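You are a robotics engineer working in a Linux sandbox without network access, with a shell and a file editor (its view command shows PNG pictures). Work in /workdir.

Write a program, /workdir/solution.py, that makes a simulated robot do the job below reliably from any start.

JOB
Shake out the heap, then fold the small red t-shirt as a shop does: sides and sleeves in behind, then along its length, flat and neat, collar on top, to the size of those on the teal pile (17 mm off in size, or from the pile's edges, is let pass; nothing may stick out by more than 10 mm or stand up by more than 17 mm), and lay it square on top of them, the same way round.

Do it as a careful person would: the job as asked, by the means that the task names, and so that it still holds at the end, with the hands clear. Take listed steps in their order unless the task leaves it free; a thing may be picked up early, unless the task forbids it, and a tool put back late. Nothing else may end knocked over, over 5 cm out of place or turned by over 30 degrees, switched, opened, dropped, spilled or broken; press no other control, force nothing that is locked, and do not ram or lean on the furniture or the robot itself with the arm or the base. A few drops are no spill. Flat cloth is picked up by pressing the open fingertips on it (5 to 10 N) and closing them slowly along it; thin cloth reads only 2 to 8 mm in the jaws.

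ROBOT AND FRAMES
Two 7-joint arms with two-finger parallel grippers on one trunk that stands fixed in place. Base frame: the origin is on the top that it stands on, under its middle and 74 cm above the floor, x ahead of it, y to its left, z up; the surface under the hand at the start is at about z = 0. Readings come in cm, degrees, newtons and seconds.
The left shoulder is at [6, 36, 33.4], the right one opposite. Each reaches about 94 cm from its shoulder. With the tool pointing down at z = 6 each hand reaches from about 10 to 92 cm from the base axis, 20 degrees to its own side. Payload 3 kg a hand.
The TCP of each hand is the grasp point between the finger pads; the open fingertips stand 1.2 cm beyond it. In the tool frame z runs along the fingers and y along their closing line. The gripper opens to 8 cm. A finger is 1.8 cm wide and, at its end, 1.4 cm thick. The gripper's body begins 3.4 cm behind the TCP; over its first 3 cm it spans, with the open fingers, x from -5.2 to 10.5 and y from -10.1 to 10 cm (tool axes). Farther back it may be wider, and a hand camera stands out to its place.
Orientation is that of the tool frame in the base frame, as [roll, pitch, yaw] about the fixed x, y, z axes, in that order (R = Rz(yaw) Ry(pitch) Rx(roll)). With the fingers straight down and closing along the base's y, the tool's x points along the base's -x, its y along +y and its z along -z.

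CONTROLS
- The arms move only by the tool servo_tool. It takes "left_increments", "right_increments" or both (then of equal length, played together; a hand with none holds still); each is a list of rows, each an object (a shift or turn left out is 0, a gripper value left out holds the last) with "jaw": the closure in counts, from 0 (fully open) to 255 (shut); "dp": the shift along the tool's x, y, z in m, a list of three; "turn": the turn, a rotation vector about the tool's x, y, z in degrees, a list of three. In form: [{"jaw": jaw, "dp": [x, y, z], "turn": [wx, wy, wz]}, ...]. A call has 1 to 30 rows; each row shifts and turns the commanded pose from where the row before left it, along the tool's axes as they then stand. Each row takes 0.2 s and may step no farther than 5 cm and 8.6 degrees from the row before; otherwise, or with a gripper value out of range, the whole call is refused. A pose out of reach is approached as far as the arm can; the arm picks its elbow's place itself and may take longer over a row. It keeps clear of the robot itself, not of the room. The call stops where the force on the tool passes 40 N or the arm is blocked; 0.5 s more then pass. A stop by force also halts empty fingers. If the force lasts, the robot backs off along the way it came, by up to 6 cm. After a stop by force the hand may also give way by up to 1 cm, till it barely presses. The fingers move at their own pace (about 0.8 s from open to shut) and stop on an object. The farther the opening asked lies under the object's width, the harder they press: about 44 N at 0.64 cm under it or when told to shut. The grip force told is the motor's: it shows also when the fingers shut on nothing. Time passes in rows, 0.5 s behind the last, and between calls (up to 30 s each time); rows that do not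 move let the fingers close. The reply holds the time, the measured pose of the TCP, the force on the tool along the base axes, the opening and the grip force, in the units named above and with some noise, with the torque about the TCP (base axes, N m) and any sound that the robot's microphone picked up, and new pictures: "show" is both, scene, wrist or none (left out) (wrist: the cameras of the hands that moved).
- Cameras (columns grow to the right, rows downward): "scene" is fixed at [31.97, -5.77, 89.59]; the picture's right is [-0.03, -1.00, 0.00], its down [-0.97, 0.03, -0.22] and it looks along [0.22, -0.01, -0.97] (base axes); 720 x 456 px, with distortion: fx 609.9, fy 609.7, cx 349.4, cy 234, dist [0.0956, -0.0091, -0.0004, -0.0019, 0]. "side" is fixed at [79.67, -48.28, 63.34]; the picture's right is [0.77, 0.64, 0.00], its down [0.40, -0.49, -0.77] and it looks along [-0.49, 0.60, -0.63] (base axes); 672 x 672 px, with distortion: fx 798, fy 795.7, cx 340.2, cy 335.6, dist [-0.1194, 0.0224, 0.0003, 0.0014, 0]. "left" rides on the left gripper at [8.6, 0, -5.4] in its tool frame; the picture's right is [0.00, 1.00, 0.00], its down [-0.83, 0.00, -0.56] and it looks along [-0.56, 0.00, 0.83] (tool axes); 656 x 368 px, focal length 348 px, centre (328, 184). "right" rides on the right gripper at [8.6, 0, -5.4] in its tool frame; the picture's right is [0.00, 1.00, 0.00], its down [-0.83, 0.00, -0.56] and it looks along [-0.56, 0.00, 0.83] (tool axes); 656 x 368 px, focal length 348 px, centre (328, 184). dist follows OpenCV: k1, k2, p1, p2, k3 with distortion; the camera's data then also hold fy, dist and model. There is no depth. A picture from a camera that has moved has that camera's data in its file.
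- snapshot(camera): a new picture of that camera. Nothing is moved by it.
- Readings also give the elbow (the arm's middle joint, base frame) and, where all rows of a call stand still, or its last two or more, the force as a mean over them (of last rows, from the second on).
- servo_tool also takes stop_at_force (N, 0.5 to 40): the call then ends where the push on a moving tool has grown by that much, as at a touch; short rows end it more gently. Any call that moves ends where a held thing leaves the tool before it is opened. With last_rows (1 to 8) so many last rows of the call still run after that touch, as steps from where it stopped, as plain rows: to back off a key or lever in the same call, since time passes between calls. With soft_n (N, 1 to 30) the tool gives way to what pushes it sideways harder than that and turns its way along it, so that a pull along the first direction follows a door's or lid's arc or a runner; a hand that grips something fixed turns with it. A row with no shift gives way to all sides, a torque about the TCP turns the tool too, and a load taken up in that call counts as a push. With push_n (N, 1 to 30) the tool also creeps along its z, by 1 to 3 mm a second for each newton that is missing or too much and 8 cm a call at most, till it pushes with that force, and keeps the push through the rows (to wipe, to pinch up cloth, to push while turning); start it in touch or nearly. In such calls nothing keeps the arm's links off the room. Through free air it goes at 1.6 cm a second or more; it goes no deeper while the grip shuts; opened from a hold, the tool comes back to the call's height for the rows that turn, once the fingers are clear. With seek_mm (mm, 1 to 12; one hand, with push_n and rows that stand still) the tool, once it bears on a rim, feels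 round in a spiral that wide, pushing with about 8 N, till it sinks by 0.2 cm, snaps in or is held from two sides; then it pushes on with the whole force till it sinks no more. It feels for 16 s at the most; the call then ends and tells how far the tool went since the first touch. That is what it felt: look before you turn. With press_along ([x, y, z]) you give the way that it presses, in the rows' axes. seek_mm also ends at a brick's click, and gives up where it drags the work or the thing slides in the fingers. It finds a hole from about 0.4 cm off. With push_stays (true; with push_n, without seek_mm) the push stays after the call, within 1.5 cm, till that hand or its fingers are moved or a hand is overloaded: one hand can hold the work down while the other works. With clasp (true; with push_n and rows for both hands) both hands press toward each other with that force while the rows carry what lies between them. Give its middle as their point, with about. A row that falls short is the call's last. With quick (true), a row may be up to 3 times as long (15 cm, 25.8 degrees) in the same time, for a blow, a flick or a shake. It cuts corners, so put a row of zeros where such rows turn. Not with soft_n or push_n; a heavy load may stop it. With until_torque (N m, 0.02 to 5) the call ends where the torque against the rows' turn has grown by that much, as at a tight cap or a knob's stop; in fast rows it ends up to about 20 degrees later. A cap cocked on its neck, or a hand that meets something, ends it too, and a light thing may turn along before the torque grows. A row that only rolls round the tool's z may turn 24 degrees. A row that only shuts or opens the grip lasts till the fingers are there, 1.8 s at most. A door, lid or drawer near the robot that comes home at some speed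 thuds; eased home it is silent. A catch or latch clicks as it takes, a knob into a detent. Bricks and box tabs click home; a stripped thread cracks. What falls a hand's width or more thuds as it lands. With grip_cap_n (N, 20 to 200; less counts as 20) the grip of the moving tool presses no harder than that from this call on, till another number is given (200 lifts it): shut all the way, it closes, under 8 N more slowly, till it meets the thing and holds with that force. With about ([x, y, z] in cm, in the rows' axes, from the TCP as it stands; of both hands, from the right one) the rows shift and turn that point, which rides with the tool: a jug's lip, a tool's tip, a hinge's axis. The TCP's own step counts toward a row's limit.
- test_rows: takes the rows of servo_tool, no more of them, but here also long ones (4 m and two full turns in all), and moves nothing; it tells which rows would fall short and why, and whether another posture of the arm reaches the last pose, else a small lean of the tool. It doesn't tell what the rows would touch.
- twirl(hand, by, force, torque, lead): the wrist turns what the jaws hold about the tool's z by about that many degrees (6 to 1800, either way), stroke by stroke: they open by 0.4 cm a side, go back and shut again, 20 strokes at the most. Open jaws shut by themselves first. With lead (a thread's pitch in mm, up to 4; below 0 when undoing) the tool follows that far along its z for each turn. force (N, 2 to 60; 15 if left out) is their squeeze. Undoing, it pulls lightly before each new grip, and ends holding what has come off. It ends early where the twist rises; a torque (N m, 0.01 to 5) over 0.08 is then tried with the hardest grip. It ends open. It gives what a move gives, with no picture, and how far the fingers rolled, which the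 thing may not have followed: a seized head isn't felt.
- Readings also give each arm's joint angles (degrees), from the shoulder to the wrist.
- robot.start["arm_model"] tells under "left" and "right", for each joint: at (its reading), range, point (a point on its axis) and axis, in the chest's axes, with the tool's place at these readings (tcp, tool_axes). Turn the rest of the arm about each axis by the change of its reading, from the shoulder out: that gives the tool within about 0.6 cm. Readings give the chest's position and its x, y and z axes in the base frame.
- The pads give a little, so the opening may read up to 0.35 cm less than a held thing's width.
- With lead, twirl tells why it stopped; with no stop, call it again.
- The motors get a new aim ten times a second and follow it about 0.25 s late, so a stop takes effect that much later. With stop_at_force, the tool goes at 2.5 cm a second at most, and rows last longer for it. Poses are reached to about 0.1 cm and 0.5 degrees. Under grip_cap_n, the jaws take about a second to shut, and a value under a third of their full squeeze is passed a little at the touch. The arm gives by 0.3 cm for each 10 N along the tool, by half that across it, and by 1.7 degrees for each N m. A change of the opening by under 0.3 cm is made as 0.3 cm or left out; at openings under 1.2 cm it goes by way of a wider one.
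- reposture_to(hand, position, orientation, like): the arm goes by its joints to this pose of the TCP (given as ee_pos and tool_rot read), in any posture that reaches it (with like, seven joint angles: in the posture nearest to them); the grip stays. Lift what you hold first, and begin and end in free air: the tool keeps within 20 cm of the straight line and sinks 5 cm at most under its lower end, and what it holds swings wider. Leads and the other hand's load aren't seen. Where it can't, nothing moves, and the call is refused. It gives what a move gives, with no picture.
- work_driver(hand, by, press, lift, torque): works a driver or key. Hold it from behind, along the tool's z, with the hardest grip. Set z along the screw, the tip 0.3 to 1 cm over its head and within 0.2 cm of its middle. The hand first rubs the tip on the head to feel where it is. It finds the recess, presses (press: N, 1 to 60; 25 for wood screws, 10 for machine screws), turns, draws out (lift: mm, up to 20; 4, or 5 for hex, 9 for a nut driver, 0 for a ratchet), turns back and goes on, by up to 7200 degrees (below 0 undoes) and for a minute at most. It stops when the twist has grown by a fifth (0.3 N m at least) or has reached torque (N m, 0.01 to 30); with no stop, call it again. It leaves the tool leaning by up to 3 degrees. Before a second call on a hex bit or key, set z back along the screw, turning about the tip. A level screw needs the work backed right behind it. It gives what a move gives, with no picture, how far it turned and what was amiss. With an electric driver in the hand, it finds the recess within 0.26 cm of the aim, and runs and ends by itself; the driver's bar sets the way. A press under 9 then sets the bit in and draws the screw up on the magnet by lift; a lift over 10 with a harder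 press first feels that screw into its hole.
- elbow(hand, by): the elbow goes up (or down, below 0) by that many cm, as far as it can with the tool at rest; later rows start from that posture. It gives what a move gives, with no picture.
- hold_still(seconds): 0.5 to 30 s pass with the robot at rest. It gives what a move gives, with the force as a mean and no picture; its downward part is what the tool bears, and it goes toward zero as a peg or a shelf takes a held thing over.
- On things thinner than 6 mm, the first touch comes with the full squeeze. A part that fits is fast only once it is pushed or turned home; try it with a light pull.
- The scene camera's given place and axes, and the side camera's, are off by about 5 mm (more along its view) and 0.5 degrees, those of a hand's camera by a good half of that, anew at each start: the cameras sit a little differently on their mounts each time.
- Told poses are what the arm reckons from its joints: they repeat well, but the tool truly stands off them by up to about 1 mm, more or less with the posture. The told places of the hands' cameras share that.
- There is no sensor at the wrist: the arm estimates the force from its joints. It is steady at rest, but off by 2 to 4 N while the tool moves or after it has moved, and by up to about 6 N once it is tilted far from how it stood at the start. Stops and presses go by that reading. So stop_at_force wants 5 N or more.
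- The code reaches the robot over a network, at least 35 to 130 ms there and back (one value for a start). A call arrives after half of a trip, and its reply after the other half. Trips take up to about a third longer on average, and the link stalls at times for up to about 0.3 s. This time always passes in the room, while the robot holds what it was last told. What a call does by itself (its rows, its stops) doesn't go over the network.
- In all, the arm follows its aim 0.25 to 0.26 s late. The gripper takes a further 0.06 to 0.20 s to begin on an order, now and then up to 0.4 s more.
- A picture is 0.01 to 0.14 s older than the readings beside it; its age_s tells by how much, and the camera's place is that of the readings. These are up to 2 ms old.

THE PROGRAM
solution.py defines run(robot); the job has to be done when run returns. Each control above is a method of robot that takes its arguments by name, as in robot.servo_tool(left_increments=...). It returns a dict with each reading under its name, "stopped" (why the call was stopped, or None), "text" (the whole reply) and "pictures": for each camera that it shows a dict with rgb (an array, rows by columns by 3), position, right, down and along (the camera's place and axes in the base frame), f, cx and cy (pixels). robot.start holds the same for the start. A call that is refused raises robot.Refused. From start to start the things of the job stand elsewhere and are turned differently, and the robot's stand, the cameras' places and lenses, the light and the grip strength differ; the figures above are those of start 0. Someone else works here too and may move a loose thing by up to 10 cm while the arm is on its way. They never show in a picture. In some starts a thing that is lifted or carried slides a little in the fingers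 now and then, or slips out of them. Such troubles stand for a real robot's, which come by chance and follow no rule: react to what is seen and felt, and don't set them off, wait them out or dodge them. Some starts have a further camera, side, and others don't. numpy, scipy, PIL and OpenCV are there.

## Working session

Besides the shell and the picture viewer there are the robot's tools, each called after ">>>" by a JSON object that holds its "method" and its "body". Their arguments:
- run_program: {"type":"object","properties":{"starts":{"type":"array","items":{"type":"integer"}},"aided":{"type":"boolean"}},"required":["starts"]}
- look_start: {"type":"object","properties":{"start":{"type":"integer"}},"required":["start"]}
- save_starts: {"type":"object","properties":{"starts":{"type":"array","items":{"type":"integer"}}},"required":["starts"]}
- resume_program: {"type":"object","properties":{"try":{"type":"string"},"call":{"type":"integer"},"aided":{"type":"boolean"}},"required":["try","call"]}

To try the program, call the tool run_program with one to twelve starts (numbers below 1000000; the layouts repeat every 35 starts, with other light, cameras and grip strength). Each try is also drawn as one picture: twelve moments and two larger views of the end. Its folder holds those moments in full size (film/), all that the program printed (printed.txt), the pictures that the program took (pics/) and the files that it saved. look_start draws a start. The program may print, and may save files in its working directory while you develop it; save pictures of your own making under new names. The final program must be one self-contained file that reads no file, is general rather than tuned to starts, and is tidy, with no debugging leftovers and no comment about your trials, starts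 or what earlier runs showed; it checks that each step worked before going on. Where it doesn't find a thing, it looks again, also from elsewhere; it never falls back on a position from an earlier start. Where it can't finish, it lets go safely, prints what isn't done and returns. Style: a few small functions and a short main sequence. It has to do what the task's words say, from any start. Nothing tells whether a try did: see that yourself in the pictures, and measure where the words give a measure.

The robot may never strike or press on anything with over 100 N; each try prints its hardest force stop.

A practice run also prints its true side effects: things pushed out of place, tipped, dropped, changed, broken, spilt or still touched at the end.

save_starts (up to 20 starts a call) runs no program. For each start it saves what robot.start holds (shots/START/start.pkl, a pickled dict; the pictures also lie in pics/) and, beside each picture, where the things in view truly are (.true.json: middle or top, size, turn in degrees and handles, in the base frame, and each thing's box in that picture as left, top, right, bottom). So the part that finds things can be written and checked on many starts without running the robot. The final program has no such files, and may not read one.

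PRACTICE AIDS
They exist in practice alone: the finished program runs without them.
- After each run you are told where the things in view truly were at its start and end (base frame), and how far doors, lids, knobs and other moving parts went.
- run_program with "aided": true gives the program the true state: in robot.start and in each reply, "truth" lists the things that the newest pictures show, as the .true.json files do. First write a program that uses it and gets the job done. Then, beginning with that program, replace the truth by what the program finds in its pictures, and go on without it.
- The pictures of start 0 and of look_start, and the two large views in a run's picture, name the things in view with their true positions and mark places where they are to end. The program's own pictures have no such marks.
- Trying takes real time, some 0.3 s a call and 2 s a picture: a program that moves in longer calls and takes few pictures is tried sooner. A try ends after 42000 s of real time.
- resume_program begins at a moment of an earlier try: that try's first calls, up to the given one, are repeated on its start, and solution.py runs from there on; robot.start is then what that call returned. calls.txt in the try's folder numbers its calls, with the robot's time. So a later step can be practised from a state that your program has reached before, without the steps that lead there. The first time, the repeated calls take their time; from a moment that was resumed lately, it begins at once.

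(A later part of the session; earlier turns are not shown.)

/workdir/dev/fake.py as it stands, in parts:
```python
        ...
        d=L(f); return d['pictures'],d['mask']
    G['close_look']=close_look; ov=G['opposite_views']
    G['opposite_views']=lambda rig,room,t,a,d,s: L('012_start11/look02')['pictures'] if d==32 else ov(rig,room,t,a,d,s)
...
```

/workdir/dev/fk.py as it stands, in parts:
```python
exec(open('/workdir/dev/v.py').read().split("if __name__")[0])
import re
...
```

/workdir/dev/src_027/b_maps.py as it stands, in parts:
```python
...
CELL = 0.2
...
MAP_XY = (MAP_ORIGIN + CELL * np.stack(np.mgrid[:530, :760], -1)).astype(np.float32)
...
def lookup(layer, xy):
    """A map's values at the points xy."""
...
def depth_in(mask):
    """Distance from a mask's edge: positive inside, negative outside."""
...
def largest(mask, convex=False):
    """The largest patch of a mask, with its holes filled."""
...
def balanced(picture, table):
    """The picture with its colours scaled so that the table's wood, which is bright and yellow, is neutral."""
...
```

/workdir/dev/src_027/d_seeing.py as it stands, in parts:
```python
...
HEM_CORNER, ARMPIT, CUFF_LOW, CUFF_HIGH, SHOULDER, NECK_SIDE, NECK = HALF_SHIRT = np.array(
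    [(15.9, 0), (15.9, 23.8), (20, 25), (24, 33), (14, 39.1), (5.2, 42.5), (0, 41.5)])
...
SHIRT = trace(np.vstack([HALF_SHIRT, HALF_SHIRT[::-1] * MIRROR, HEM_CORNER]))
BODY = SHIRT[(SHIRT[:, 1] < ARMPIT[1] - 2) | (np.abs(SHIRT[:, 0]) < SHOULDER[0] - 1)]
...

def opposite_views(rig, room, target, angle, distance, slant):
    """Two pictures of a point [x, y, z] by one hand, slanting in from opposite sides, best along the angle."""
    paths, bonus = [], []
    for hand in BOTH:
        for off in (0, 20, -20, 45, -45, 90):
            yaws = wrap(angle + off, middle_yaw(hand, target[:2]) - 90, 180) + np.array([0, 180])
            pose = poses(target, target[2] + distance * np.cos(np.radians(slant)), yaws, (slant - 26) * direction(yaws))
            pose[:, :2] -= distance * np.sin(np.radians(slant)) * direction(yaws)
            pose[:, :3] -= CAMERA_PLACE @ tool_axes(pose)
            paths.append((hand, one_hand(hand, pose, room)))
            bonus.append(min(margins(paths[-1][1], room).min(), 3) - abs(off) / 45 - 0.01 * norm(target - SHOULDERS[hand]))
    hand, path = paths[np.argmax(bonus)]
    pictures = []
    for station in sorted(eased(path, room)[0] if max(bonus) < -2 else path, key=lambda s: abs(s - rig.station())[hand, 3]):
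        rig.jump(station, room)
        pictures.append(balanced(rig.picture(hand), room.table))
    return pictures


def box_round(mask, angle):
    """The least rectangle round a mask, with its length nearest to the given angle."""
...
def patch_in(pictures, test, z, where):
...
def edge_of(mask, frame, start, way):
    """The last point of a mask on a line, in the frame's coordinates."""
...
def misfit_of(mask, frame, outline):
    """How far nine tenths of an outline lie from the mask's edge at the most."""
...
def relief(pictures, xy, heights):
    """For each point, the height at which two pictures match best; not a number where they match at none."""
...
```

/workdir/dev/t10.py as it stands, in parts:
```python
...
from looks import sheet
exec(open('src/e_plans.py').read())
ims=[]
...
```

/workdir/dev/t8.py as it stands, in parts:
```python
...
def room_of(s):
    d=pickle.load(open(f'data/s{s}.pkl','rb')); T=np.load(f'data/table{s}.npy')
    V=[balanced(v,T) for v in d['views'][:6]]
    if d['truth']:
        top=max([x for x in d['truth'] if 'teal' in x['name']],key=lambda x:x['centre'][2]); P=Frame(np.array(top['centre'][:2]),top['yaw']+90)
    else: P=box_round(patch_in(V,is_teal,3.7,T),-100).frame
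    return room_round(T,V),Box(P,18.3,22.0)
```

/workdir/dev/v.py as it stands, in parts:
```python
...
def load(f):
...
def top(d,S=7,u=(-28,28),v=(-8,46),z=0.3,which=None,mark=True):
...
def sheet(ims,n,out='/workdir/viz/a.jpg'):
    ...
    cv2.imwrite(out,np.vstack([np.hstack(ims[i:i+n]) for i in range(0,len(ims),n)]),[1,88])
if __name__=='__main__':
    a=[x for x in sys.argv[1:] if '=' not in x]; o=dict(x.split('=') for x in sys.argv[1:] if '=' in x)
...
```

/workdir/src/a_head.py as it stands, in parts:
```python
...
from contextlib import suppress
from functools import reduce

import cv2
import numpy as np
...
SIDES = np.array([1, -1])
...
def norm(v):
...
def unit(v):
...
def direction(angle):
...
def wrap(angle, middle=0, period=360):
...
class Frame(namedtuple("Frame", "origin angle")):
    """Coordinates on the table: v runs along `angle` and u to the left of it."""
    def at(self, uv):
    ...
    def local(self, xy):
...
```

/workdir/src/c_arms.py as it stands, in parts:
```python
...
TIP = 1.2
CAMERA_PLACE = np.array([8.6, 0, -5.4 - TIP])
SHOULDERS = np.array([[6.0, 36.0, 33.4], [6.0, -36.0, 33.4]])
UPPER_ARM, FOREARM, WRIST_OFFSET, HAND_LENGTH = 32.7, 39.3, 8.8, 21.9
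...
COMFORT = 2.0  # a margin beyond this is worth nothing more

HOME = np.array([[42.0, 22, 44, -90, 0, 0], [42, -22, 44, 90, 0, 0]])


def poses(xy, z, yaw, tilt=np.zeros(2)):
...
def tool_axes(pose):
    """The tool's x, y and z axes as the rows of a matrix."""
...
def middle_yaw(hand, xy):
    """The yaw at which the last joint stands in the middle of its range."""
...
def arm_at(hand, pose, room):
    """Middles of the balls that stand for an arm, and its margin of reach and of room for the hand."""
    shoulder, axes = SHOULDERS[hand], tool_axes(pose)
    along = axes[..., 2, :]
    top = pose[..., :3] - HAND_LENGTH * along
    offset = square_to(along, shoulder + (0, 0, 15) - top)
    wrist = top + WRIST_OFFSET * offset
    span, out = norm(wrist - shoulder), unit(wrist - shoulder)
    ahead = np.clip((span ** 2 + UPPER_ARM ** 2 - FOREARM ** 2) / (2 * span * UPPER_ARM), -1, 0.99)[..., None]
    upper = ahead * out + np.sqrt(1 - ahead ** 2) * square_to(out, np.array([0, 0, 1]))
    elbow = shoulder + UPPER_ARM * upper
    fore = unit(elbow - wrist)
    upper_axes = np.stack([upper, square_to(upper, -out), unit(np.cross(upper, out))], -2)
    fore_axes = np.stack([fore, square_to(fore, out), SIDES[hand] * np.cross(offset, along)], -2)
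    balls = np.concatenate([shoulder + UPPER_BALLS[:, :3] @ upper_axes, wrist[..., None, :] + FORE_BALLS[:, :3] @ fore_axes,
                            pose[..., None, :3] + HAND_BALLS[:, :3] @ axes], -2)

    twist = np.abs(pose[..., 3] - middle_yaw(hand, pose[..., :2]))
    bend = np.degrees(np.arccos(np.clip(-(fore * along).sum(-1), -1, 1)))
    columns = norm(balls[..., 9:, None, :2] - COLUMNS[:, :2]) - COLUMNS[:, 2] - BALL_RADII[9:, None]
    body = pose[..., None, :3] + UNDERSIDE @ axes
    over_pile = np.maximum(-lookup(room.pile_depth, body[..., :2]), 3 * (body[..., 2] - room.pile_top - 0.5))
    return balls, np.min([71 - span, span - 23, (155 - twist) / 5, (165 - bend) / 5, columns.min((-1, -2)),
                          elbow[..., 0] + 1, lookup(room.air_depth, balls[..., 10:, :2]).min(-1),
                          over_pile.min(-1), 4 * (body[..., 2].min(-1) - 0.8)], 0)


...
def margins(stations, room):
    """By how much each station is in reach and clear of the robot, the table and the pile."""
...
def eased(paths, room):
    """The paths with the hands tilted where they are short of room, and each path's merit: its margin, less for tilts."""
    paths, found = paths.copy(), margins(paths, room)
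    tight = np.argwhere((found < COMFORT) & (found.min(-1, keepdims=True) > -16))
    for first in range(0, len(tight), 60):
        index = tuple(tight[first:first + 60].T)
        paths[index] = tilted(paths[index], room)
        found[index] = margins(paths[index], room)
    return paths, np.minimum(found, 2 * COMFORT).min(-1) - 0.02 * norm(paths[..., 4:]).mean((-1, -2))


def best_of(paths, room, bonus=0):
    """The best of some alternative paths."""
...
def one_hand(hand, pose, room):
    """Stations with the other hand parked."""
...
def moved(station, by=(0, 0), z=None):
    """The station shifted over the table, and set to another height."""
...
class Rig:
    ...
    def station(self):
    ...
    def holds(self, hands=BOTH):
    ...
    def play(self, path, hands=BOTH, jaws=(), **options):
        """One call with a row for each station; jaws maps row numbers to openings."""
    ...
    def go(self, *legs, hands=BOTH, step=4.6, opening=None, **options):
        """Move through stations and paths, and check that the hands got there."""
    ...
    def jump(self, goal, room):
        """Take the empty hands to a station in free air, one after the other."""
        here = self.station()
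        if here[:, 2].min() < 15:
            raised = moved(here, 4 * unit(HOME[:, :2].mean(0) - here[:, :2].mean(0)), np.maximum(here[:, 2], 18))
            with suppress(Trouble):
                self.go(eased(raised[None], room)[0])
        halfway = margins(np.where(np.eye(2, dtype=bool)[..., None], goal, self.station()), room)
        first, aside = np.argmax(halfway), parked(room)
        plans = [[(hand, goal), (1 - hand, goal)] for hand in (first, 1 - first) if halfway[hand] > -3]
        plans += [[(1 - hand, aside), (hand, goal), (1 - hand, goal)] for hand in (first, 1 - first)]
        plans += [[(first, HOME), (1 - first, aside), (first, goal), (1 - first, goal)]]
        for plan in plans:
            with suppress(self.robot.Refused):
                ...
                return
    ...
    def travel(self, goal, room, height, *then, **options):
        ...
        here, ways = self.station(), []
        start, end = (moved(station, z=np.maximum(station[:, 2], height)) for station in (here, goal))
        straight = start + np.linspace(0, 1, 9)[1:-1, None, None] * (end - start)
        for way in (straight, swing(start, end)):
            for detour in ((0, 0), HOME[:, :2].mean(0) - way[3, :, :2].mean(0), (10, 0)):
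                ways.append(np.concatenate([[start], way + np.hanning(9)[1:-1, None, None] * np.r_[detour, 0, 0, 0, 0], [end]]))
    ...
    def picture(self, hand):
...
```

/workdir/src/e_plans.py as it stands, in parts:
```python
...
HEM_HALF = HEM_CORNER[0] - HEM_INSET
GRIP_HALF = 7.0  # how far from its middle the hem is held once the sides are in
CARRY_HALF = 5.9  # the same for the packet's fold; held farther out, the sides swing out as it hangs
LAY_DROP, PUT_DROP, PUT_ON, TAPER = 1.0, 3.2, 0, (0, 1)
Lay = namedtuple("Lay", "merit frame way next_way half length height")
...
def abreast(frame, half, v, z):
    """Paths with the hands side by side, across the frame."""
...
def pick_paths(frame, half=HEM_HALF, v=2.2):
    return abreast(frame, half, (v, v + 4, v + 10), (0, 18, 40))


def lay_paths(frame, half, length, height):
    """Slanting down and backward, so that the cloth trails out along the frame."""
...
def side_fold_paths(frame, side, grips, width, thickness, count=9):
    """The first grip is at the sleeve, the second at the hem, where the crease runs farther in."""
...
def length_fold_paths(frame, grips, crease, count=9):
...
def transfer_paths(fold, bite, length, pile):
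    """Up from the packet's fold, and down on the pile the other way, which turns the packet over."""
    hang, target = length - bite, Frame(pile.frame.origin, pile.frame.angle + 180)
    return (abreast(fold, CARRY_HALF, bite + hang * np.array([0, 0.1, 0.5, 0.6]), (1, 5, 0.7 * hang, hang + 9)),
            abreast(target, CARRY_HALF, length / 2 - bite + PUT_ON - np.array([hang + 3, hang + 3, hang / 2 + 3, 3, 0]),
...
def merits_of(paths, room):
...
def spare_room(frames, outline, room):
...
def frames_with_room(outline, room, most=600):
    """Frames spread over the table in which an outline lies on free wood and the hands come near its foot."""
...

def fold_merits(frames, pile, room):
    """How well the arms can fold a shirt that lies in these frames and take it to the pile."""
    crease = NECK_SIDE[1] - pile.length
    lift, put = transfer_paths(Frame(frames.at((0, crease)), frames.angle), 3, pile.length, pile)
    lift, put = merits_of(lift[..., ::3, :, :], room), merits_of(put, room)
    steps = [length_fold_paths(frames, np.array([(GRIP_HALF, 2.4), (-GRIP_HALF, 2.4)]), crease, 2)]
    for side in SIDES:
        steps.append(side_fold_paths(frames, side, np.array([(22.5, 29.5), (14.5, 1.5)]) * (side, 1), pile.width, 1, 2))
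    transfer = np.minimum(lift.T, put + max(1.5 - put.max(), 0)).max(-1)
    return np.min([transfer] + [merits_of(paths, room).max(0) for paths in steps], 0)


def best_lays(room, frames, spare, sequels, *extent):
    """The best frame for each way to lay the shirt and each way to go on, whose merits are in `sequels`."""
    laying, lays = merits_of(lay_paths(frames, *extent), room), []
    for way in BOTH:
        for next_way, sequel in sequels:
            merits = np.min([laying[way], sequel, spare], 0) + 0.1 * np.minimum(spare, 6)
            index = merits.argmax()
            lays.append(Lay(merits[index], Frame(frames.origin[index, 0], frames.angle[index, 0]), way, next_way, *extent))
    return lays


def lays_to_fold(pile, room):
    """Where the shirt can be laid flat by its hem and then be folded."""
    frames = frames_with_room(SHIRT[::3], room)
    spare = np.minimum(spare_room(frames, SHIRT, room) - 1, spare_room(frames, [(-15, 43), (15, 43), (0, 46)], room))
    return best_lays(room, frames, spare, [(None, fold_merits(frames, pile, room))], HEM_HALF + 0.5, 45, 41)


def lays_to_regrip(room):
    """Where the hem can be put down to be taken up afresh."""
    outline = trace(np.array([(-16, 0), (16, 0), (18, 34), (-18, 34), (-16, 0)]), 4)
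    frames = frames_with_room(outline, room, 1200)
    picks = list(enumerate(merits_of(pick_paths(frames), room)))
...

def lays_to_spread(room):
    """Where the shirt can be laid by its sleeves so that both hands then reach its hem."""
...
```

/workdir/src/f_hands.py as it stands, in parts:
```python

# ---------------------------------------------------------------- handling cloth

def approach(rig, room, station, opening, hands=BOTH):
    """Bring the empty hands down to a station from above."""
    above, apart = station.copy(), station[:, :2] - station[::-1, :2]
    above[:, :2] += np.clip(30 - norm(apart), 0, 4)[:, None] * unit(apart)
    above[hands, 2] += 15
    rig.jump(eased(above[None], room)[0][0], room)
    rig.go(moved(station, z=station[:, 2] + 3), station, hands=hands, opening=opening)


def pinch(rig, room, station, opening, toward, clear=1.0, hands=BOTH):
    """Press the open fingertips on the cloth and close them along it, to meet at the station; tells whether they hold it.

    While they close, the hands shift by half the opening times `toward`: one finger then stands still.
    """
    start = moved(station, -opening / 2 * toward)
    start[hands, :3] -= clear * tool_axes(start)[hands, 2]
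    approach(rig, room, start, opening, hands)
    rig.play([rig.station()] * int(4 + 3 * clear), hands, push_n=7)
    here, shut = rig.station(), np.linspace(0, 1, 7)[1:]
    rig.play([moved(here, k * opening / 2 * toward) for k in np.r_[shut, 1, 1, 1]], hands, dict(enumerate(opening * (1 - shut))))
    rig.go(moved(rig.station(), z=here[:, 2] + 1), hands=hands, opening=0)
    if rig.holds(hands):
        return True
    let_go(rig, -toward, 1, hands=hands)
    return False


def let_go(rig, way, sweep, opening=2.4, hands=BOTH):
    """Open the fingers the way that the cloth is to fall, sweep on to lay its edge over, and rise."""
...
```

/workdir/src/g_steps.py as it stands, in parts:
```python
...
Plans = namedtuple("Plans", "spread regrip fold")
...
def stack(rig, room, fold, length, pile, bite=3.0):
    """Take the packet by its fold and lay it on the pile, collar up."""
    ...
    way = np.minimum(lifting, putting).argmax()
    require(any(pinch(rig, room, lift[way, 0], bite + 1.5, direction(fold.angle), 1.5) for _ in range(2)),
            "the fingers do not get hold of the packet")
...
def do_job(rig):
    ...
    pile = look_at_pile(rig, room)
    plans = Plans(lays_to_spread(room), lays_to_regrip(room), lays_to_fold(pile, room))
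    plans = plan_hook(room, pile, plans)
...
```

```bash
cd /workdir && rm -rf dev/src_028 && cp -r src dev/src_028 && python - <<'E'
import re
def sub(f,a,b):
    s=open(f).read(); assert s.count(a)==1,(f,a,s.count(a)); open(f,'w').write(s.replace(a,b))
c='src/c_arms.py'
sub(c,"""HOME = np.array([[42.0, 22, 44, -90, 0, 0], [42, -22, 44, 90, 0, 0]])
""","""MIDDLE = np.array([46.0, 0.0])  # of the space that both arms reach with ease
HOME = np.array([[47.0, 22, 44, -90, 0, 0], [47, -22, 44, 90, 0, 0]])
""")
sub(c,"""    columns = norm(balls""","""    leaning_back = -UPPER_ARM * (upper[..., :2] * unit(out[..., :2])).sum(-1)
    columns = norm(balls""")
sub(c,"""elbow[..., 0] + 1, lookup(room.air_depth, balls[..., 10:, :2]).min(-1),""","""elbow[..., 0] + 3, 12 - leaning_back, lookup(room.air_depth, balls[..., 10:, :2]).min(-1),""")
sub(c,"unit(HOME[:, :2].mean(0) - here","unit(MIDDLE - here")
sub(c,"""        start, end = (moved(station, z=np.maximum(station[:, 2], height)) for station in (here, goal))
""","""        start, end = (poses(station, np.maximum(station[:, 2], height), station[:, 3]) for station in (here, goal))
""")
sub(c,"HOME[:, :2].mean(0) - way[3","MIDDLE - way[3")
sub(c,"np.minimum(found, 2 * COMFORT).min(-1) - 0.02 * norm","np.minimum(found, 1.5 * COMFORT).min(-1) - 0.03 * norm")
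e='src/e_plans.py'
sub(e,"""    return abreast(frame, half, (v, v + 4, v + 10), (0, 18, 40))
""","""    \"\"\"Up from the table and toward the middle.\"\"\"
    paths = abreast(frame, half, v, np.array([0, 18, 40]))
    paths[..., :2] += np.array([0, 0.3, 0.7])[:, None, None] * (MIDDLE - paths[..., :2].mean(-2, keepdims=True))
    return paths
""")
sub(e,"LAY_DROP, PUT_DROP, PUT_ON, TAPER = 1.0, 3.2, 0, (0, 1)","LAY_DROP, PUT_DROP, PUT_ON, TAPER = 1.0, 3.2, 0, (0.4, 0.5)")
sub(e,"(1, 5, 0.7 * hang, hang + 9)","(0, 5, 0.7 * hang, hang + 9)")
s=open(e).read(); s=s[:s.index("def fold_merits")]+'''def fold_merits(frames, pile, room):
    """How well the arms can fold a shirt that lies in these frames and take it to the pile."""
    crease = NECK_SIDE[1] - pile.length
    lift, put = transfer_paths(Frame(frames.at((0, crease)), frames.angle), 3, pile.length, pile)
    lift, put = merits_of(lift[..., ::3, :, :], room), merits_of(put, room)
    steps = [length_fold_paths(frames, np.array([(GRIP_HALF, 2.4), (-GRIP_HALF, 2.4)]), crease, 2)]
    for side in SIDES:
        steps.append(side_fold_paths(frames, side, np.array([(22.5, 29.5), (14.5, 1.5)]) * (side, 1), pile.width, 1, 2))
    transfer = np.minimum(lift.T, np.where(put == put.max(), np.inf, put)).max(-1)
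    merits = np.array([transfer] + [merits_of(paths, room).max(0) for paths in steps])
    return 0.8 * merits.min(0) + 0.2 * merits.mean(0)


def best_lays(room, frames, spare, sequels, *extent):
    """The best frame for each way to lay the shirt and each way to go on, whose merits are in `sequels`."""
    laying, lays = merits_of(lay_paths(frames, *extent), room), []
    for way in BOTH:
        for next_way, sequel in sequels:
            merits = 0.8 * np.min([laying[way], sequel, spare], 0) + 0.1 * (laying[way] + sequel + np.minimum(spare, 6))
            index = merits.argmax()
            lays.append(Lay(merits[index], Frame(frames.origin[index, 0], frames.angle[index, 0]), way, next_way, *extent))
    return lays


def lays_by_hem(pile, room):
    """Where the shirt can be laid flat by its hem: to be taken up afresh, and to be folded."""
    frames = frames_with_room(SHIRT[::3], room, 900)
    spare = np.minimum(spare_room(frames, SHIRT, room) - 1, spare_room(frames, [(-15, 43), (15, 43), (0, 46)], room))
    sequels = list(enumerate(merits_of(pick_paths(frames), room))) + [(None, fold_merits(frames, pile, room))]
    lays = best_lays(room, frames, spare, sequels, HEM_HALF + 0.5, 45, 41)
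    return [lay for lay in lays if lay.next_way is not None], [lay for lay in lays if lay.next_way is None]


'''+s[s.index("def lays_to_spread"):]; open(e,'w').write(s)
sub('src/g_steps.py',"Plans(lays_to_spread(room), lays_to_regrip(room), lays_to_fold(pile, room))","Plans(lays_to_spread(room), *lays_by_hem(pile, room))")
E
cat > dev/t9.py <<'E'
exec(open('dev/t8.py').read())
for s in map(int,sys.argv[1:]):
    room,pile=room_of(s); t=time.time()
    (R,F),S=lays_by_hem(pile,room),lays_to_spread(room)
    pickle.dump([(l.merit,tuple(l.frame),l.way) for l in F],open(f'data/plans{s}.pkl','wb'))
    put=merits_of(transfer_paths(pile.frame,3,22,pile)[1],room)
    print('%2d'%s,'%2.0fs'%(time.time()-t),' / '.join('%3.0f %3.0f %4.0f: %4.1f'%(*l.frame.origin,l.frame.angle,l.merit) for l in F),'| regrip',np.array([l.merit for l in R]),'spread',np.array([l.merit for l in S]),'put',put,flush=True)
E
export OMP_NUM_THREADS=1; (python dev/t9.py $(seq 0 16) > /tmp/a1 &  python dev/t9.py $(seq 17 32) 34 > /tmp/a2; wait); cat /tmp/a1 /tmp/a2 | tr -s ' '
```

```text
 0 24s 20 0 -30: 2.3 / 50 10 -120: 1.4 | regrip [2.7 1. 2.9 3. ] spread [2.5 3.1 3. 2.4] put [ 2.5 -1. ]
 1 22s 25 0 -30: 2.4 / 40 10 -80: 2.0 | regrip [3.1 1.9 3.2 3.5] spread [2.7 3.6 3.5 2.7] put [ 1.7 -9.5]
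 2 22s 18 -2 -30: 2.3 / 48 -30 120: 1.9 | regrip [2.4 0.8 1.9 2.4] spread [2.4 2.8 2.6 2.1] put [ 1.2 -4.4]
 3 18s 38 25 -90: 1.9 / 50 -15 120: 1.8 | regrip [2.4 1.6 2.3 2.2] spread [2.2 2.5 2.3 2.1] put [ -1.3 -19.8]
 4 16s 60 -32 100: 0.1 / 62 8 -120: 1.8 | regrip [ 3.6 -0.6 1.9 3.5] spread [2.6 3.6 3.5 1.7] put [-2.5 1.5]
 5 15s 22 -2 -40: 2.1 / 45 2 -100: -0.1 | regrip [ 2.1 -0.3 1.1 1.3] spread [2.1 2.7 2.6 1.9] put [ 1.3 -4. ]
 6 18s 20 -5 -30: 2.0 / 48 5 -110: 0.2 | regrip [ 2.2 -1. 1.5 1.8] spread [2.3 3.3 2.6 2.1] put [ 1.7 -4.5]
 7 23s 18 -2 -30: 2.4 / 50 -28 120: 1.9 | regrip [2.7 0.9 2.1 2.5] spread [2.5 2.5 2.4 2.1] put [ 1.2 -4. ]
 8 18s 20 5 -30: 2.0 / 45 12 -110: 1.3 | regrip [2.2 0.1 1.9 2.1] spread [2.4 2.5 2.4 2. ] put [ 1.4 -4. ]
 9 19s 18 -2 -30: 2.0 / 45 12 -110: 1.7 | regrip [2.2 0.3 1.6 2.4] spread [2.2 2.5 2.3 2. ] put [ 1.1 -4.3]
10 16s 52 -35 100: 1.3 / 60 8 -130: 2.2 | regrip [3.6 0.5 2.3 3.6] spread [2.8 3.6 3.6 2.1] put [-18.3 -6.8]
11 22s 20 0 -30: 2.2 / 48 -30 120: 1.8 | regrip [2.7 1.1 2.1 2.7] spread [2.5 3.3 2.7 2.2] put [ 1.5 -4.1]
12 22s 20 2 -10: 2.5 / 45 -25 100: 2.0 | regrip [3.3 2.5 3.2 3.5] spread [2.5 3.4 3.3 2.7] put [ -1.4 -17.8]
13 3s 15 50 -110: -7.8 / 12 50 -130: -7.0 | regrip [-2.1 -6.1 -7.1 -2.9] spread [-5.2 0.5 0.4 -5.2] put [ 2.2 -4. ]
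14 22s 18 -2 -30: 2.2 / 48 10 -120: 1.3 | regrip [2.3 1.1 1.6 2. ] spread [2.5 2.6 2.6 2.2] put [ 2. -1.6]
15 24s 15 -2 -20: 2.0 / 48 -28 120: 1.9 | regrip [2.6 0.9 2.4 2.3] spread [2.2 2.5 2.4 2. ] put [ 1.1 -13.8]
16 14s 32 -20 0: 1.8 / 60 -2 -140: -0.1 | regrip [ 3.5 -1. 1.9 3.6] spread [2.4 3.6 3.6 1.5] put [-0.1 -3.8]
17 24s 20 0 -30: 2.3 / 55 12 -120: 1.8 | regrip [2.9 1.9 3. 3.3] spread [2.9 3.2 3.1 2.6] put [ 1.3 -4.7]
18 15s 32 -22 10: 1.5 / 58 -5 -110: 0.3 | regrip [ 3.5 -1.2 1.2 3.6] spread [2.4 3.6 3.6 1.3] put [-0.4 -0.5]
19 4s 22 -32 -10: -5.0 / 72 -2 170: -3.3 | regrip [ 1. -5.9 -6.6 0. ] spread [-2. 2.9 2.5 -2. ] put [ 1.4 -4.2]
20 12s 12 -2 -20: 0.6 / 48 10 -120: 1.1 | regrip [ 2. -0.4 0.9 1.3] spread [1.8 2.1 1.9 1.7] put [ 1.7 -2.2]
21 17s 18 -2 -30: 2.1 / 40 12 -100: 1.3 | regrip [1.9 0.3 1.7 2. ] spread [2.4 2.4 2.4 1.9] put [ 1.9 -10.5]
22 21s 18 -2 -30: 2.2 / 48 -30 120: 1.9 | regrip [2.4 0.8 2.4 2.4] spread [2.4 2.4 2.4 2. ] put [ 1.5 -4.1]
23 22s 20 8 -30: 2.2 / 48 -28 120: 1.9 | regrip [2.8 1.7 2.7 3.1] spread [2.5 2.8 2.7 2.6] put [ 0.9 -11.8]
24 21s 22 -2 -30: 2.1 / 50 5 -120: 0.4 | regrip [2.4 0.8 2.2 2.8] spread [2.4 2.8 2.8 2.3] put [ 1.6 -9.6]
25 22s 15 -5 -10: 1.7 / 48 10 -120: 1.5 | regrip [2.6 0.9 2.1 2.4] spread [1.9 2.4 2.3 2. ] put [ 1.2 -16. ]
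26 21s 18 -2 -30: 2.3 / 45 8 -110: 0.7 | regrip [2.4 0.4 2.9 2.9] spread [2.4 3.5 2.8 2.2] put [ 2. -8.3]
27 24s 18 -8 20: 2.1 / 48 -22 110: 2.2 | regrip [2.5 1.8 2.4 2.9] spread [2.3 2.7 2.6 2.3] put [ -3.6 -22.5]
28 20s 25 0 -30: 2.5 / 40 10 -80: 2.0 | regrip [3.5 2. 3.2 3.5] spread [2.8 3.6 3.5 2.7] put [ 1.5 -12.5]
29 22s 20 2 -10: 2.5 / 50 -22 120: 2.3 | regrip [3. 2.2 2.6 3.1] spread [2.5 3.2 3.2 2.8] put [ -2.2 -18.6]
30 12s 22 -5 -40: 1.2 / 42 -28 130: -2.3 | regrip [ 1.7 -1.7 1.5 1.8] spread [2. 3.4 2.8 0.8] put [ 1.8 -8.6]
31 24s 20 2 -10: 2.2 / 50 -22 120: 2.1 | regrip [2.6 1.9 2.4 3. ] spread [2.4 2.7 2.5 2.3] put [ 1.3 -19.2]
32 23s 15 -2 -20: 2.2 / 48 -28 120: 1.9 | regrip [2.8 1.4 3.1 3.3] spread [2.5 2.8 2.9 2.3] put [ 1.2 -10.7]
34 24s 18 -5 0: 2.3 / 50 -22 120: 2.3 | regrip [2.7 1.9 2.4 2.9] spread [2.3 2.6 2.5 2.3] put [ 1.2 -19.6]
```

```bash
cd /workdir && cat > dev/ed.py <<'E'
def sub(f,a,b):
    f='/workdir/src/'+[x for x in __import__('os').listdir('/workdir/src') if x.startswith(f)][0]
    s=open(f).read(); assert s.count(a)==1,(f,a,s.count(a)); open(f,'w').write(s.replace(a,b))
def fun(f,name,new):
    """replace a top-level function"""
    import re
    f='/workdir/src/'+[x for x in __import__('os').listdir('/workdir/src') if x.startswith(f)][0]
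    s=open(f).read(); m=re.search(r'^def %s\(.*?(?=\n\n\n|\n*\Z)'%name,s,re.S|re.M); assert m,name
    rest=s[m.end():]
    open(f,'w').write(s[:m.start()]+(new.strip('\n')+rest if new.strip() else rest.lstrip('\n')))
E
python - <<'E'
exec(open('/workdir/dev/ed.py').read())
fun('d','opposite_views','''
def opposite_views(rig, room, target, angle, distance, slant):
    """Two pictures of a point [x, y, z] by one hand, slanting in from opposite sides, best along the angle."""
    options = []
    for hand, off, less in product(BOTH, (0, 20, -20, 45, -45, 90), (0, 5, 10)):
        yaws, lean = wrap(angle + off, middle_yaw(hand, target[:2]) - 90, 180) + np.array([0, 180]), slant - less
        pose = poses(target, target[2] + distance * np.cos(np.radians(lean)), yaws, (lean - CAMERA_SLANT) * direction(yaws))
        pose[:, :2] -= distance * np.sin(np.radians(lean)) * direction(yaws)
        pose[:, :3] -= CAMERA_PLACE @ tool_axes(pose)
        path = one_hand(hand, pose, room)
        cost = abs(off) / 60 + less / 5 + 0.01 * norm(target - SHOULDERS[hand])
        options.append((min(2 * margins(path, room).min(), 4) - cost, hand, path))
    _, hand, path = max(options, key=lambda option: option[0])
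    pictures = []
    for station in sorted(best_of([path], room) if margins(path, room).min() < 0 else path,
                          key=lambda station: abs(station - rig.station())[hand, 3]):
        rig.jump(station, room)
        pictures.append(balanced(rig.picture(hand), room.table))
    return pictures
''')
sub('a',"from functools import reduce\n","from functools import reduce\nfrom itertools import product\n")
sub('c',"CAMERA_PLACE = np.array([8.6, 0, -5.4 - TIP])\n","CAMERA_PLACE, CAMERA_SLANT = np.array([8.6, 0, -5.4 - TIP]), 26\n")
fun('f','approach','''
def approach(rig, room, station, opening, hands=BOTH):
    """Bring the empty hands down to a station from the roomiest place above it."""
    apart, shifts = station[:, :2] - station[::-1, :2], np.vstack([(0, 0), 5 * direction(np.arange(0, 360, 45))])
    above = np.array([moved(station, shift) for shift in shifts])
    above[..., :2] += np.clip(30 - norm(apart), 0, 4)[:, None] * unit(apart)
    above[..., 2] += 15
    above = eased(np.where(np.isin(BOTH, hands)[:, None], above, station), room)[0]
    rig.jump(above[np.argmax(np.minimum(margins(above, room), 4) - 0.1 * norm(shifts) - 0.02 * norm(above[..., 4:]).sum(1))], room)
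    rig.go(moved(station, z=station[:, 2] + 3), station, hands=hands, opening=opening)
''')
fun('f','pinch','''
def pinch(rig, room, station, opening, toward, clear=1.0, hands=BOTH):
    """Press the open fingertips on the cloth and close them along it, to meet at the station; tells whether they hold it.

    While they close, the hands shift by half the opening times `toward`: one finger then stands still.
    """
    start = moved(station, -opening / 2 * toward)
    start[hands, :3] -= clear * tool_axes(start)[hands, 2]
    approach(rig, room, start, opening, hands)
    rig.play([rig.station()] * int(4 + 3 * clear), hands, push_n=7)
    here, shut = rig.station(), np.linspace(0, 1, 7)
    here[:, 2] = np.minimum(here[:, 2], station[:, 2] + PRESSED + 0.015 * norm(here[:, 4:]))
    rig.play([moved(here, k * opening / 2 * toward) for k in np.r_[shut, 1, 1, 1]], hands, dict(enumerate(opening * (1 - shut))))
    rig.go(moved(rig.station(), z=here[:, 2] + 1), hands=hands, opening=0)
    if rig.holds(hands):
        return True
    let_go(rig, -toward, 1, hands=hands)
    return False
''')
sub('f',"handling cloth\n\n","handling cloth\n\nPRESSED = 0.95  # the thickness of the whole packet under a fingertip\n\n\n")
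sub('g',"direction(fold.angle), 1.5)","direction(fold.angle), 2.2)")
E
cat > dev/t23.py <<'E'
exec(open('/workdir/dev/v.py').read().split("if __name__")[0])
R=[]
for f in sorted(glob.glob('runs/0[12][789]_*/look*.pkl')):
    d=load(f)
    if d['tag']!='flat': continue
    fr=Frame(*d['frame'])
    if misfit_of(d['mask'],fr,BODY)>1.2: continue
    uv=fr.local(MAP_XY[d['mask']])
    for s in SIDES:
        m=(s*uv[:,0]>16.5)&(uv[:,1]>16); a=m.sum()*CELL**2
        im=top(d,6,(10,28) if s>0 else (-28,-10),(17,43),mark=False); im=im[:,::s].copy()
        cv2.putText(im,'%.0f %.1f'%(a,(s*uv[:,0]).max()),(2,12),0,0.45,(0,0,0),1); R.append((a,im))
R.sort(key=lambda r:r[0]); print(len(R)); sheet([r[1] for r in R[:96]],14)
E
python dev/t23.py
```

```text
114
```

View /workdir/viz/a.jpg

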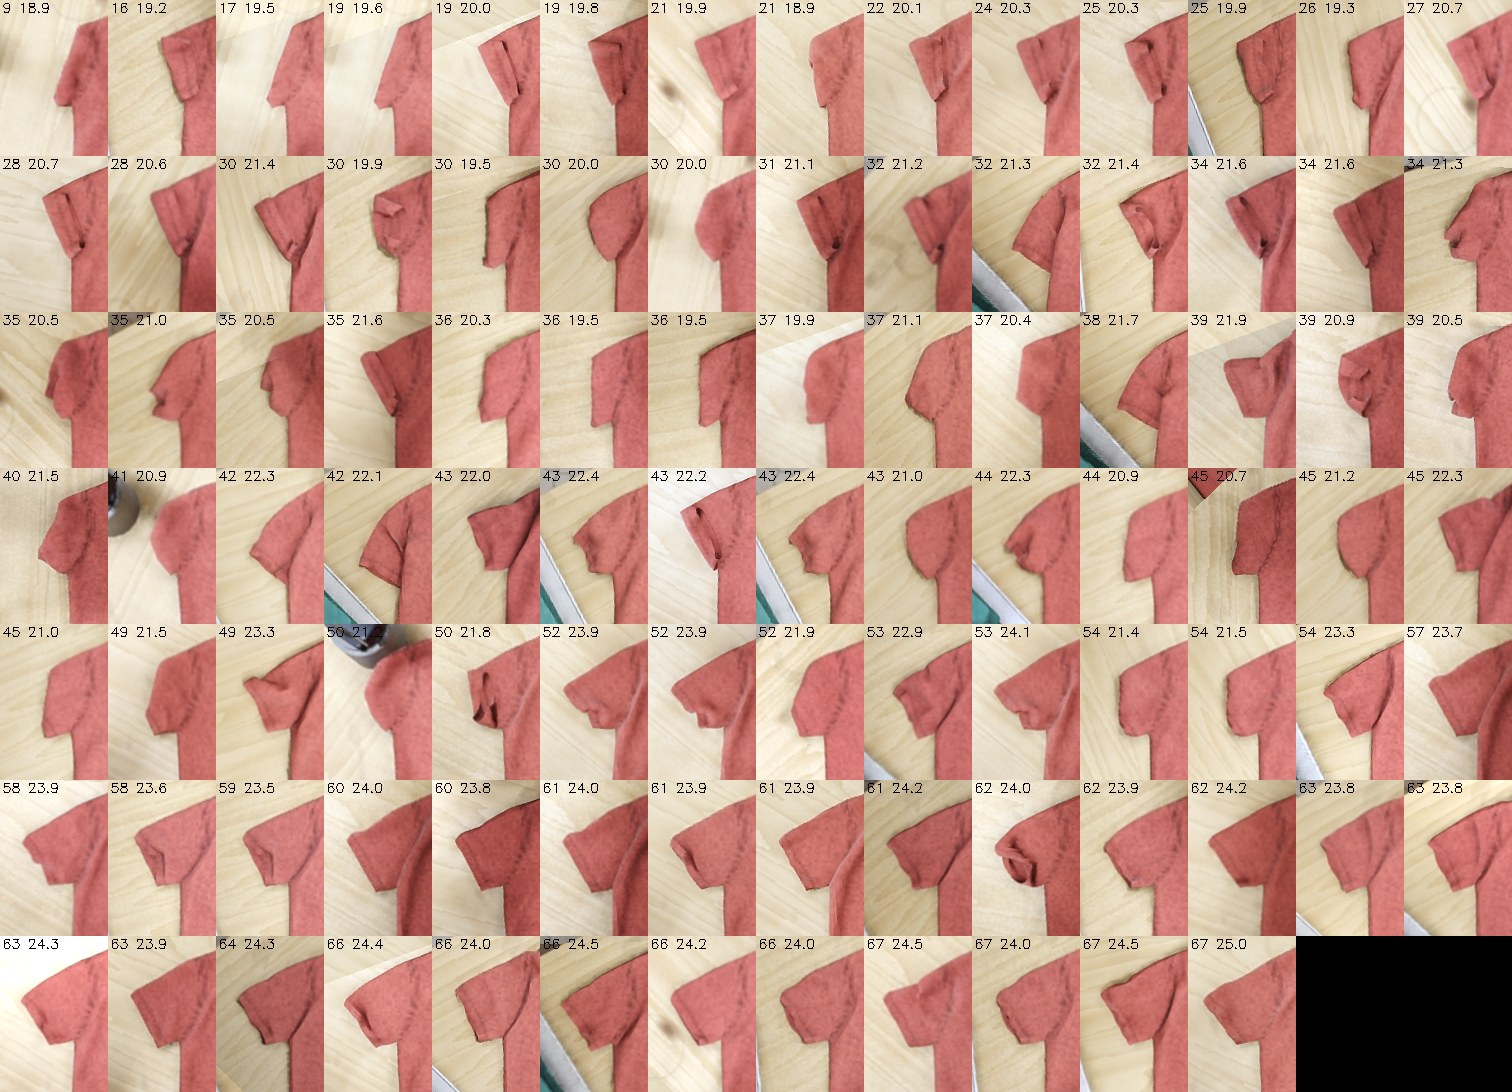

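```bash
cd /workdir && cat > dev/t24.py <<'E'
exec(open('/workdir/dev/v.py').read().split("if __name__")[0])
from scipy.ndimage import median_filter
def outline_of(mask, frame):
    uv=frame.local(MAP_XY[mask]); ends=np.percentile(uv,(0.05,99.95),axis=0); mid,size=ends.mean(0),ends[1]-ends[0]
    E=np.array([[np.median([edge_of(mask,frame,mid+k*size*way[::-1],sign*way)@way for k in np.linspace(-0.4,0.4,17)]) for way in np.eye(2)] for sign in (-1,1)])
    return ends,E
for f in sorted(sum((glob.glob(f'runs/{r}_*/look*.pkl') for r in sys.argv[1:]),[])):
    d=load(f)
    if d['tag'] not in ('pile','length'): continue
    fr=Frame(*d['frame']); z0=4.7*(d['tag']=='pile')
    ends,E=outline_of(d['mask'],fr)
    uv=np.stack(np.meshgrid(*[np.arange(ends[0,i],ends[1,i],0.08) for i in (0,1)]),-1); xy=fr.at(uv)
    h=relief(d['pictures'],xy,np.arange(z0-1,z0+5,0.1)); h=np.where(lookup(depth_in(d['mask']),xy)>0.6,h,np.nan)
    t=d['truth']; C=np.array(t['corners'])[:,:2] if t else np.zeros((4,2))
    print(f[5:8],f[14:-11],d['tag'][:4],'ext',ends[1]-ends[0],'med',E[1]-E[0],'mid',E.mean(0),'out',np.abs(ends-E).ravel(),'h',np.nanpercentile(h,(10,50,90,99,99.8))-z0,'ok%.2f'%np.isfinite(h).mean(),'top',t and round(t['top_z']-z0,1),norm(C-np.roll(C,1,0)))
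E
python dev/t24.py 028
```

```text
028 70 leng ext [19. 22.] med [18.8 21. ] mid [ 0.  31.3] out [0.1 0.1 0.  0.9] h [2.1 3.2 4.  4.8 4.9] ok0.48 top 4.5 [18.7 19.3 17.7 19.9]
028 70 pile ext [19.2 23.8] med [18.6 22.2] mid [0.4 0.6] out [0.2 0.1 0.5 1.4] h [0.5 2.  2.6 3.  3.8] ok0.66 top 3.9 [17.4 20.7 17.3 21.2]
028 70 pile ext [19.8 24.2] med [19.1 22.8] mid [0.4 0.4] out [0.3 0.2 0.3 1.2] h [1.3 2.2 2.7 3.4 4.5] ok0.68 top 3.2 [17.4 22.  17.7 21. ]
028 75 leng ext [19.7 21.9] med [19.2 21.1] mid [-0.  31.4] out [0.2 0.1 0.2 0.7] h [2.2 3.3 3.9 4.8 4.9] ok0.65 top 3.8 [19.4 20.  18.  19.1]
028 75 pile ext [21.3 24.8] med [19.9 23.1] mid [-0.1  0.2] out [0.3 0.4 1.1 1.3] h [0.1 1.6 2.3 2.9 4.3] ok0.69 top 4.0 [21.  18.4 20.9 18.3]
028 75 pile ext [20.9 25.2] med [20.1 23.6] mid [-0.2  0.1] out [0.2 0.2 0.6 1.5] h [0.6 1.6 2.2 2.7 2.7] ok0.74 top 3.0 [21.6 18.5 21.7 18.5]
028 78 leng ext [20.  22.1] med [19.8 21.5] mid [-0.  30.9] out [0.1 0.1 0.1 0.6] h [2.2 3.2 3.9 4.4 4.7] ok0.68 top 4.3 [19.6 19.8 19.6 19.5]
028 78 pile ext [20.9 22.8] med [20.  21.7] mid [ 0. -0.] out [0.4 0.1 0.5 1. ] h [0.2 1.2 1.9 2.6 4.6] ok0.72 top 3.6 [21.  20.4 21.1 17.9]
028 78 pile ext [21.2 23.1] med [20.3 22. ] mid [0.1 0.1] out [0.4 0.2 0.5 0.9] h [0.9 1.7 2.1 2.8 3.5] ok0.71 top 3.2 [21.8 20.4 21.3 18. ]
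028 86 leng ext [19.2 22.9] med [18.9 21.7] mid [-0.  30.8] out [0.2 0.2 0.2 1. ] h [1.2 3.2 4.2 4.9 4.9] ok0.50 top 4.5 [18.5 20.5 18.3 20.3]
028 87 leng ext [19.5 22.2] med [19.3 21.4] mid [ 0.  31.3] out [0.1 0.1 0.1 0.6] h [2.7 3.5 4.2 4.7 4.8] ok0.73 top 3.8 [19.6 19.9 19.8 19.5]
028 87 pile ext [21.1 22.6] med [19.9 21.6] mid [0.  0.3] out [0.4 0.3 0.8 0.7] h [1.3 2.2 2.8 3.3 3.7] ok0.70 top 3.5 [18.6 22.  18.3 21.7]
028 87 pile ext [21.1 22.8] med [19.8 22.2] mid [-0.   0.2] out [0.4 0.1 0.9 0.4] h [1.4 1.9 2.4 2.6 2.7] ok0.74 top 2.6 [18.7 22.2 18.8 21.9]
028 94 leng ext [19.1 22.7] med [18.7 21.9] mid [-0.  31.5] out [0.2 0.1 0.2 0.7] h [2.6 3.5 4.1 4.7 4.9] ok0.64 top 3.8 [17.6 20.7 18.3 18.7]
028 94 pile ext [20.8 24.3] med [19.4 23.1] mid [-0.1  0.1] out [0.6 0.1 0.9 1. ] h [0.3 1.4 2.  4.  4.9] ok0.65 top 3.5 [19.9 18.8 22.7 16.7]
028 94 pile ext [21.1 24.7] med [19.4 23.6] mid [-0.1 -0. ] out [0.7 0.2 1.  0.9] h [0.9 1.8 2.3 2.6 4.5] ok0.68 top 2.9 [20.8 19.  23.  16.9]
```

```bash
cd /workdir && python dev/v.py 028 70 75 78 87 94 tags=pile S=10 'u=(-15,15)' 'v=(-16,17)' z=6 n=5 nomark=1
```

```text
(no output)
```

View /workdir/viz/a.jpg

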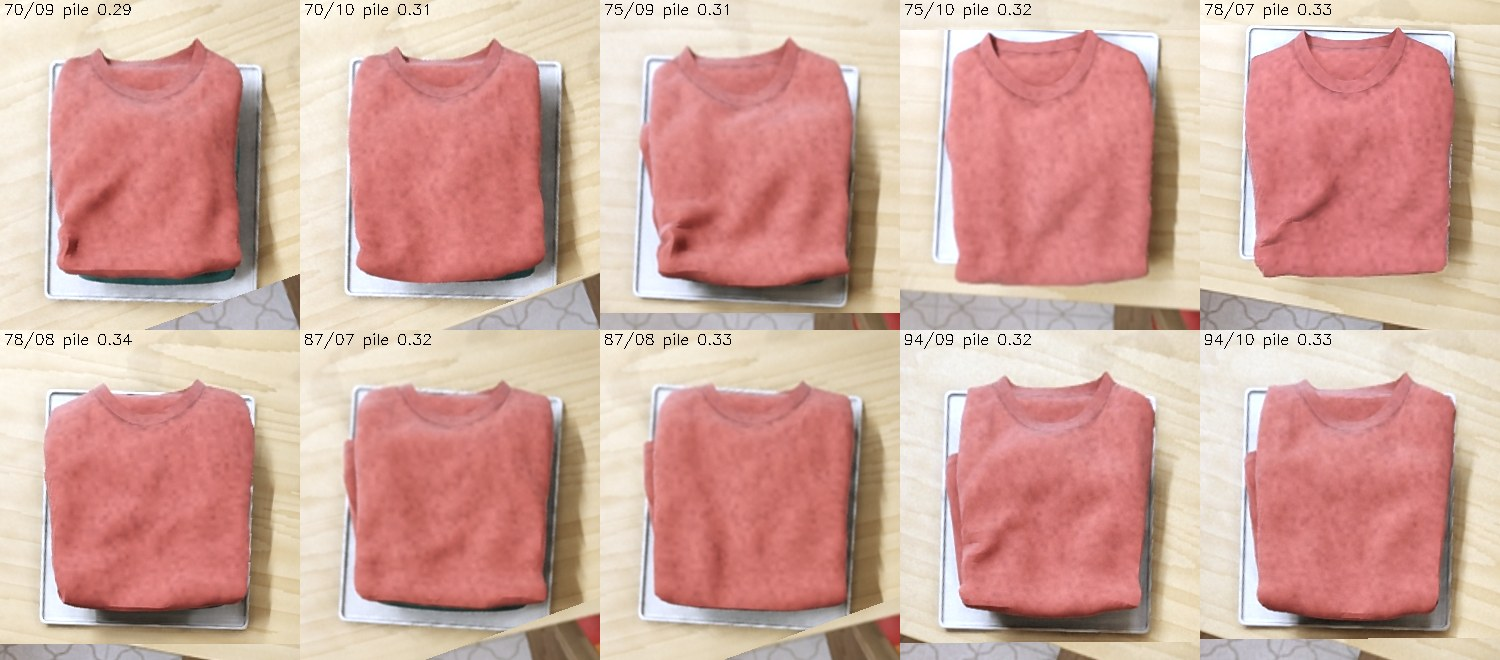

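```bash
cd /workdir && cat > dev/t25.py <<'E'
exec(open('dev/t8.py').read())
for s in list(range(33))+[34]:
    d=pickle.load(open(f'data/s{s}.pkl','rb')); T=np.load(f'data/table{s}.npy')
    V=[balanced(v,T) for v in d['views'][:6]]; m=patch_in(V,is_teal,3.5,T); r=patch_in(V,is_red,3.5,T); b=box_round(m,0)
    print(s,'%.0f %.0f %.0f %.0f;'%(m.sum()*CELL**2,*sorted(b[1:]),depth_in(largest(m,True))[r].max()),end=' ')
E
python dev/t25.py
```

```text
0 373 19 22 -16; 1 372 18 22 -22; 2 383 19 22 -14; 3 389 19 22 -27; 4 356 18 21 -5; 5 358 18 22 -19; 6 353 17 22 -15; 7 372 18 22 -14; 8 376 18 22 -13; 9 379 19 22 -22; 10 363 18 21 -22; 11 371 19 22 -17; 12 390 19 22 -15; 13 369 18 22 -18; 14 383 19 22 -15; 15 386 19 22 -19; 16 353 18 21 -15; 17 384 19 22 -28; 18 365 18 22 -13; 19 368 18 22 -18; 20 369 18 22 -13; 21 373 18 22 -25; 22 382 19 22 -16; 23 378 18 22 -18; 24 375 18 22 -15; 25 386 19 22 -30; 26 360 17 22 -14; 27 394 19 22 -11; 28 380 19 22 -29; 29 378 18 22 -21; 30 364 18 22 -19; 31 385 19 22 -26; 32 372 18 23 -24; 34 386 19 22 -25; 
```

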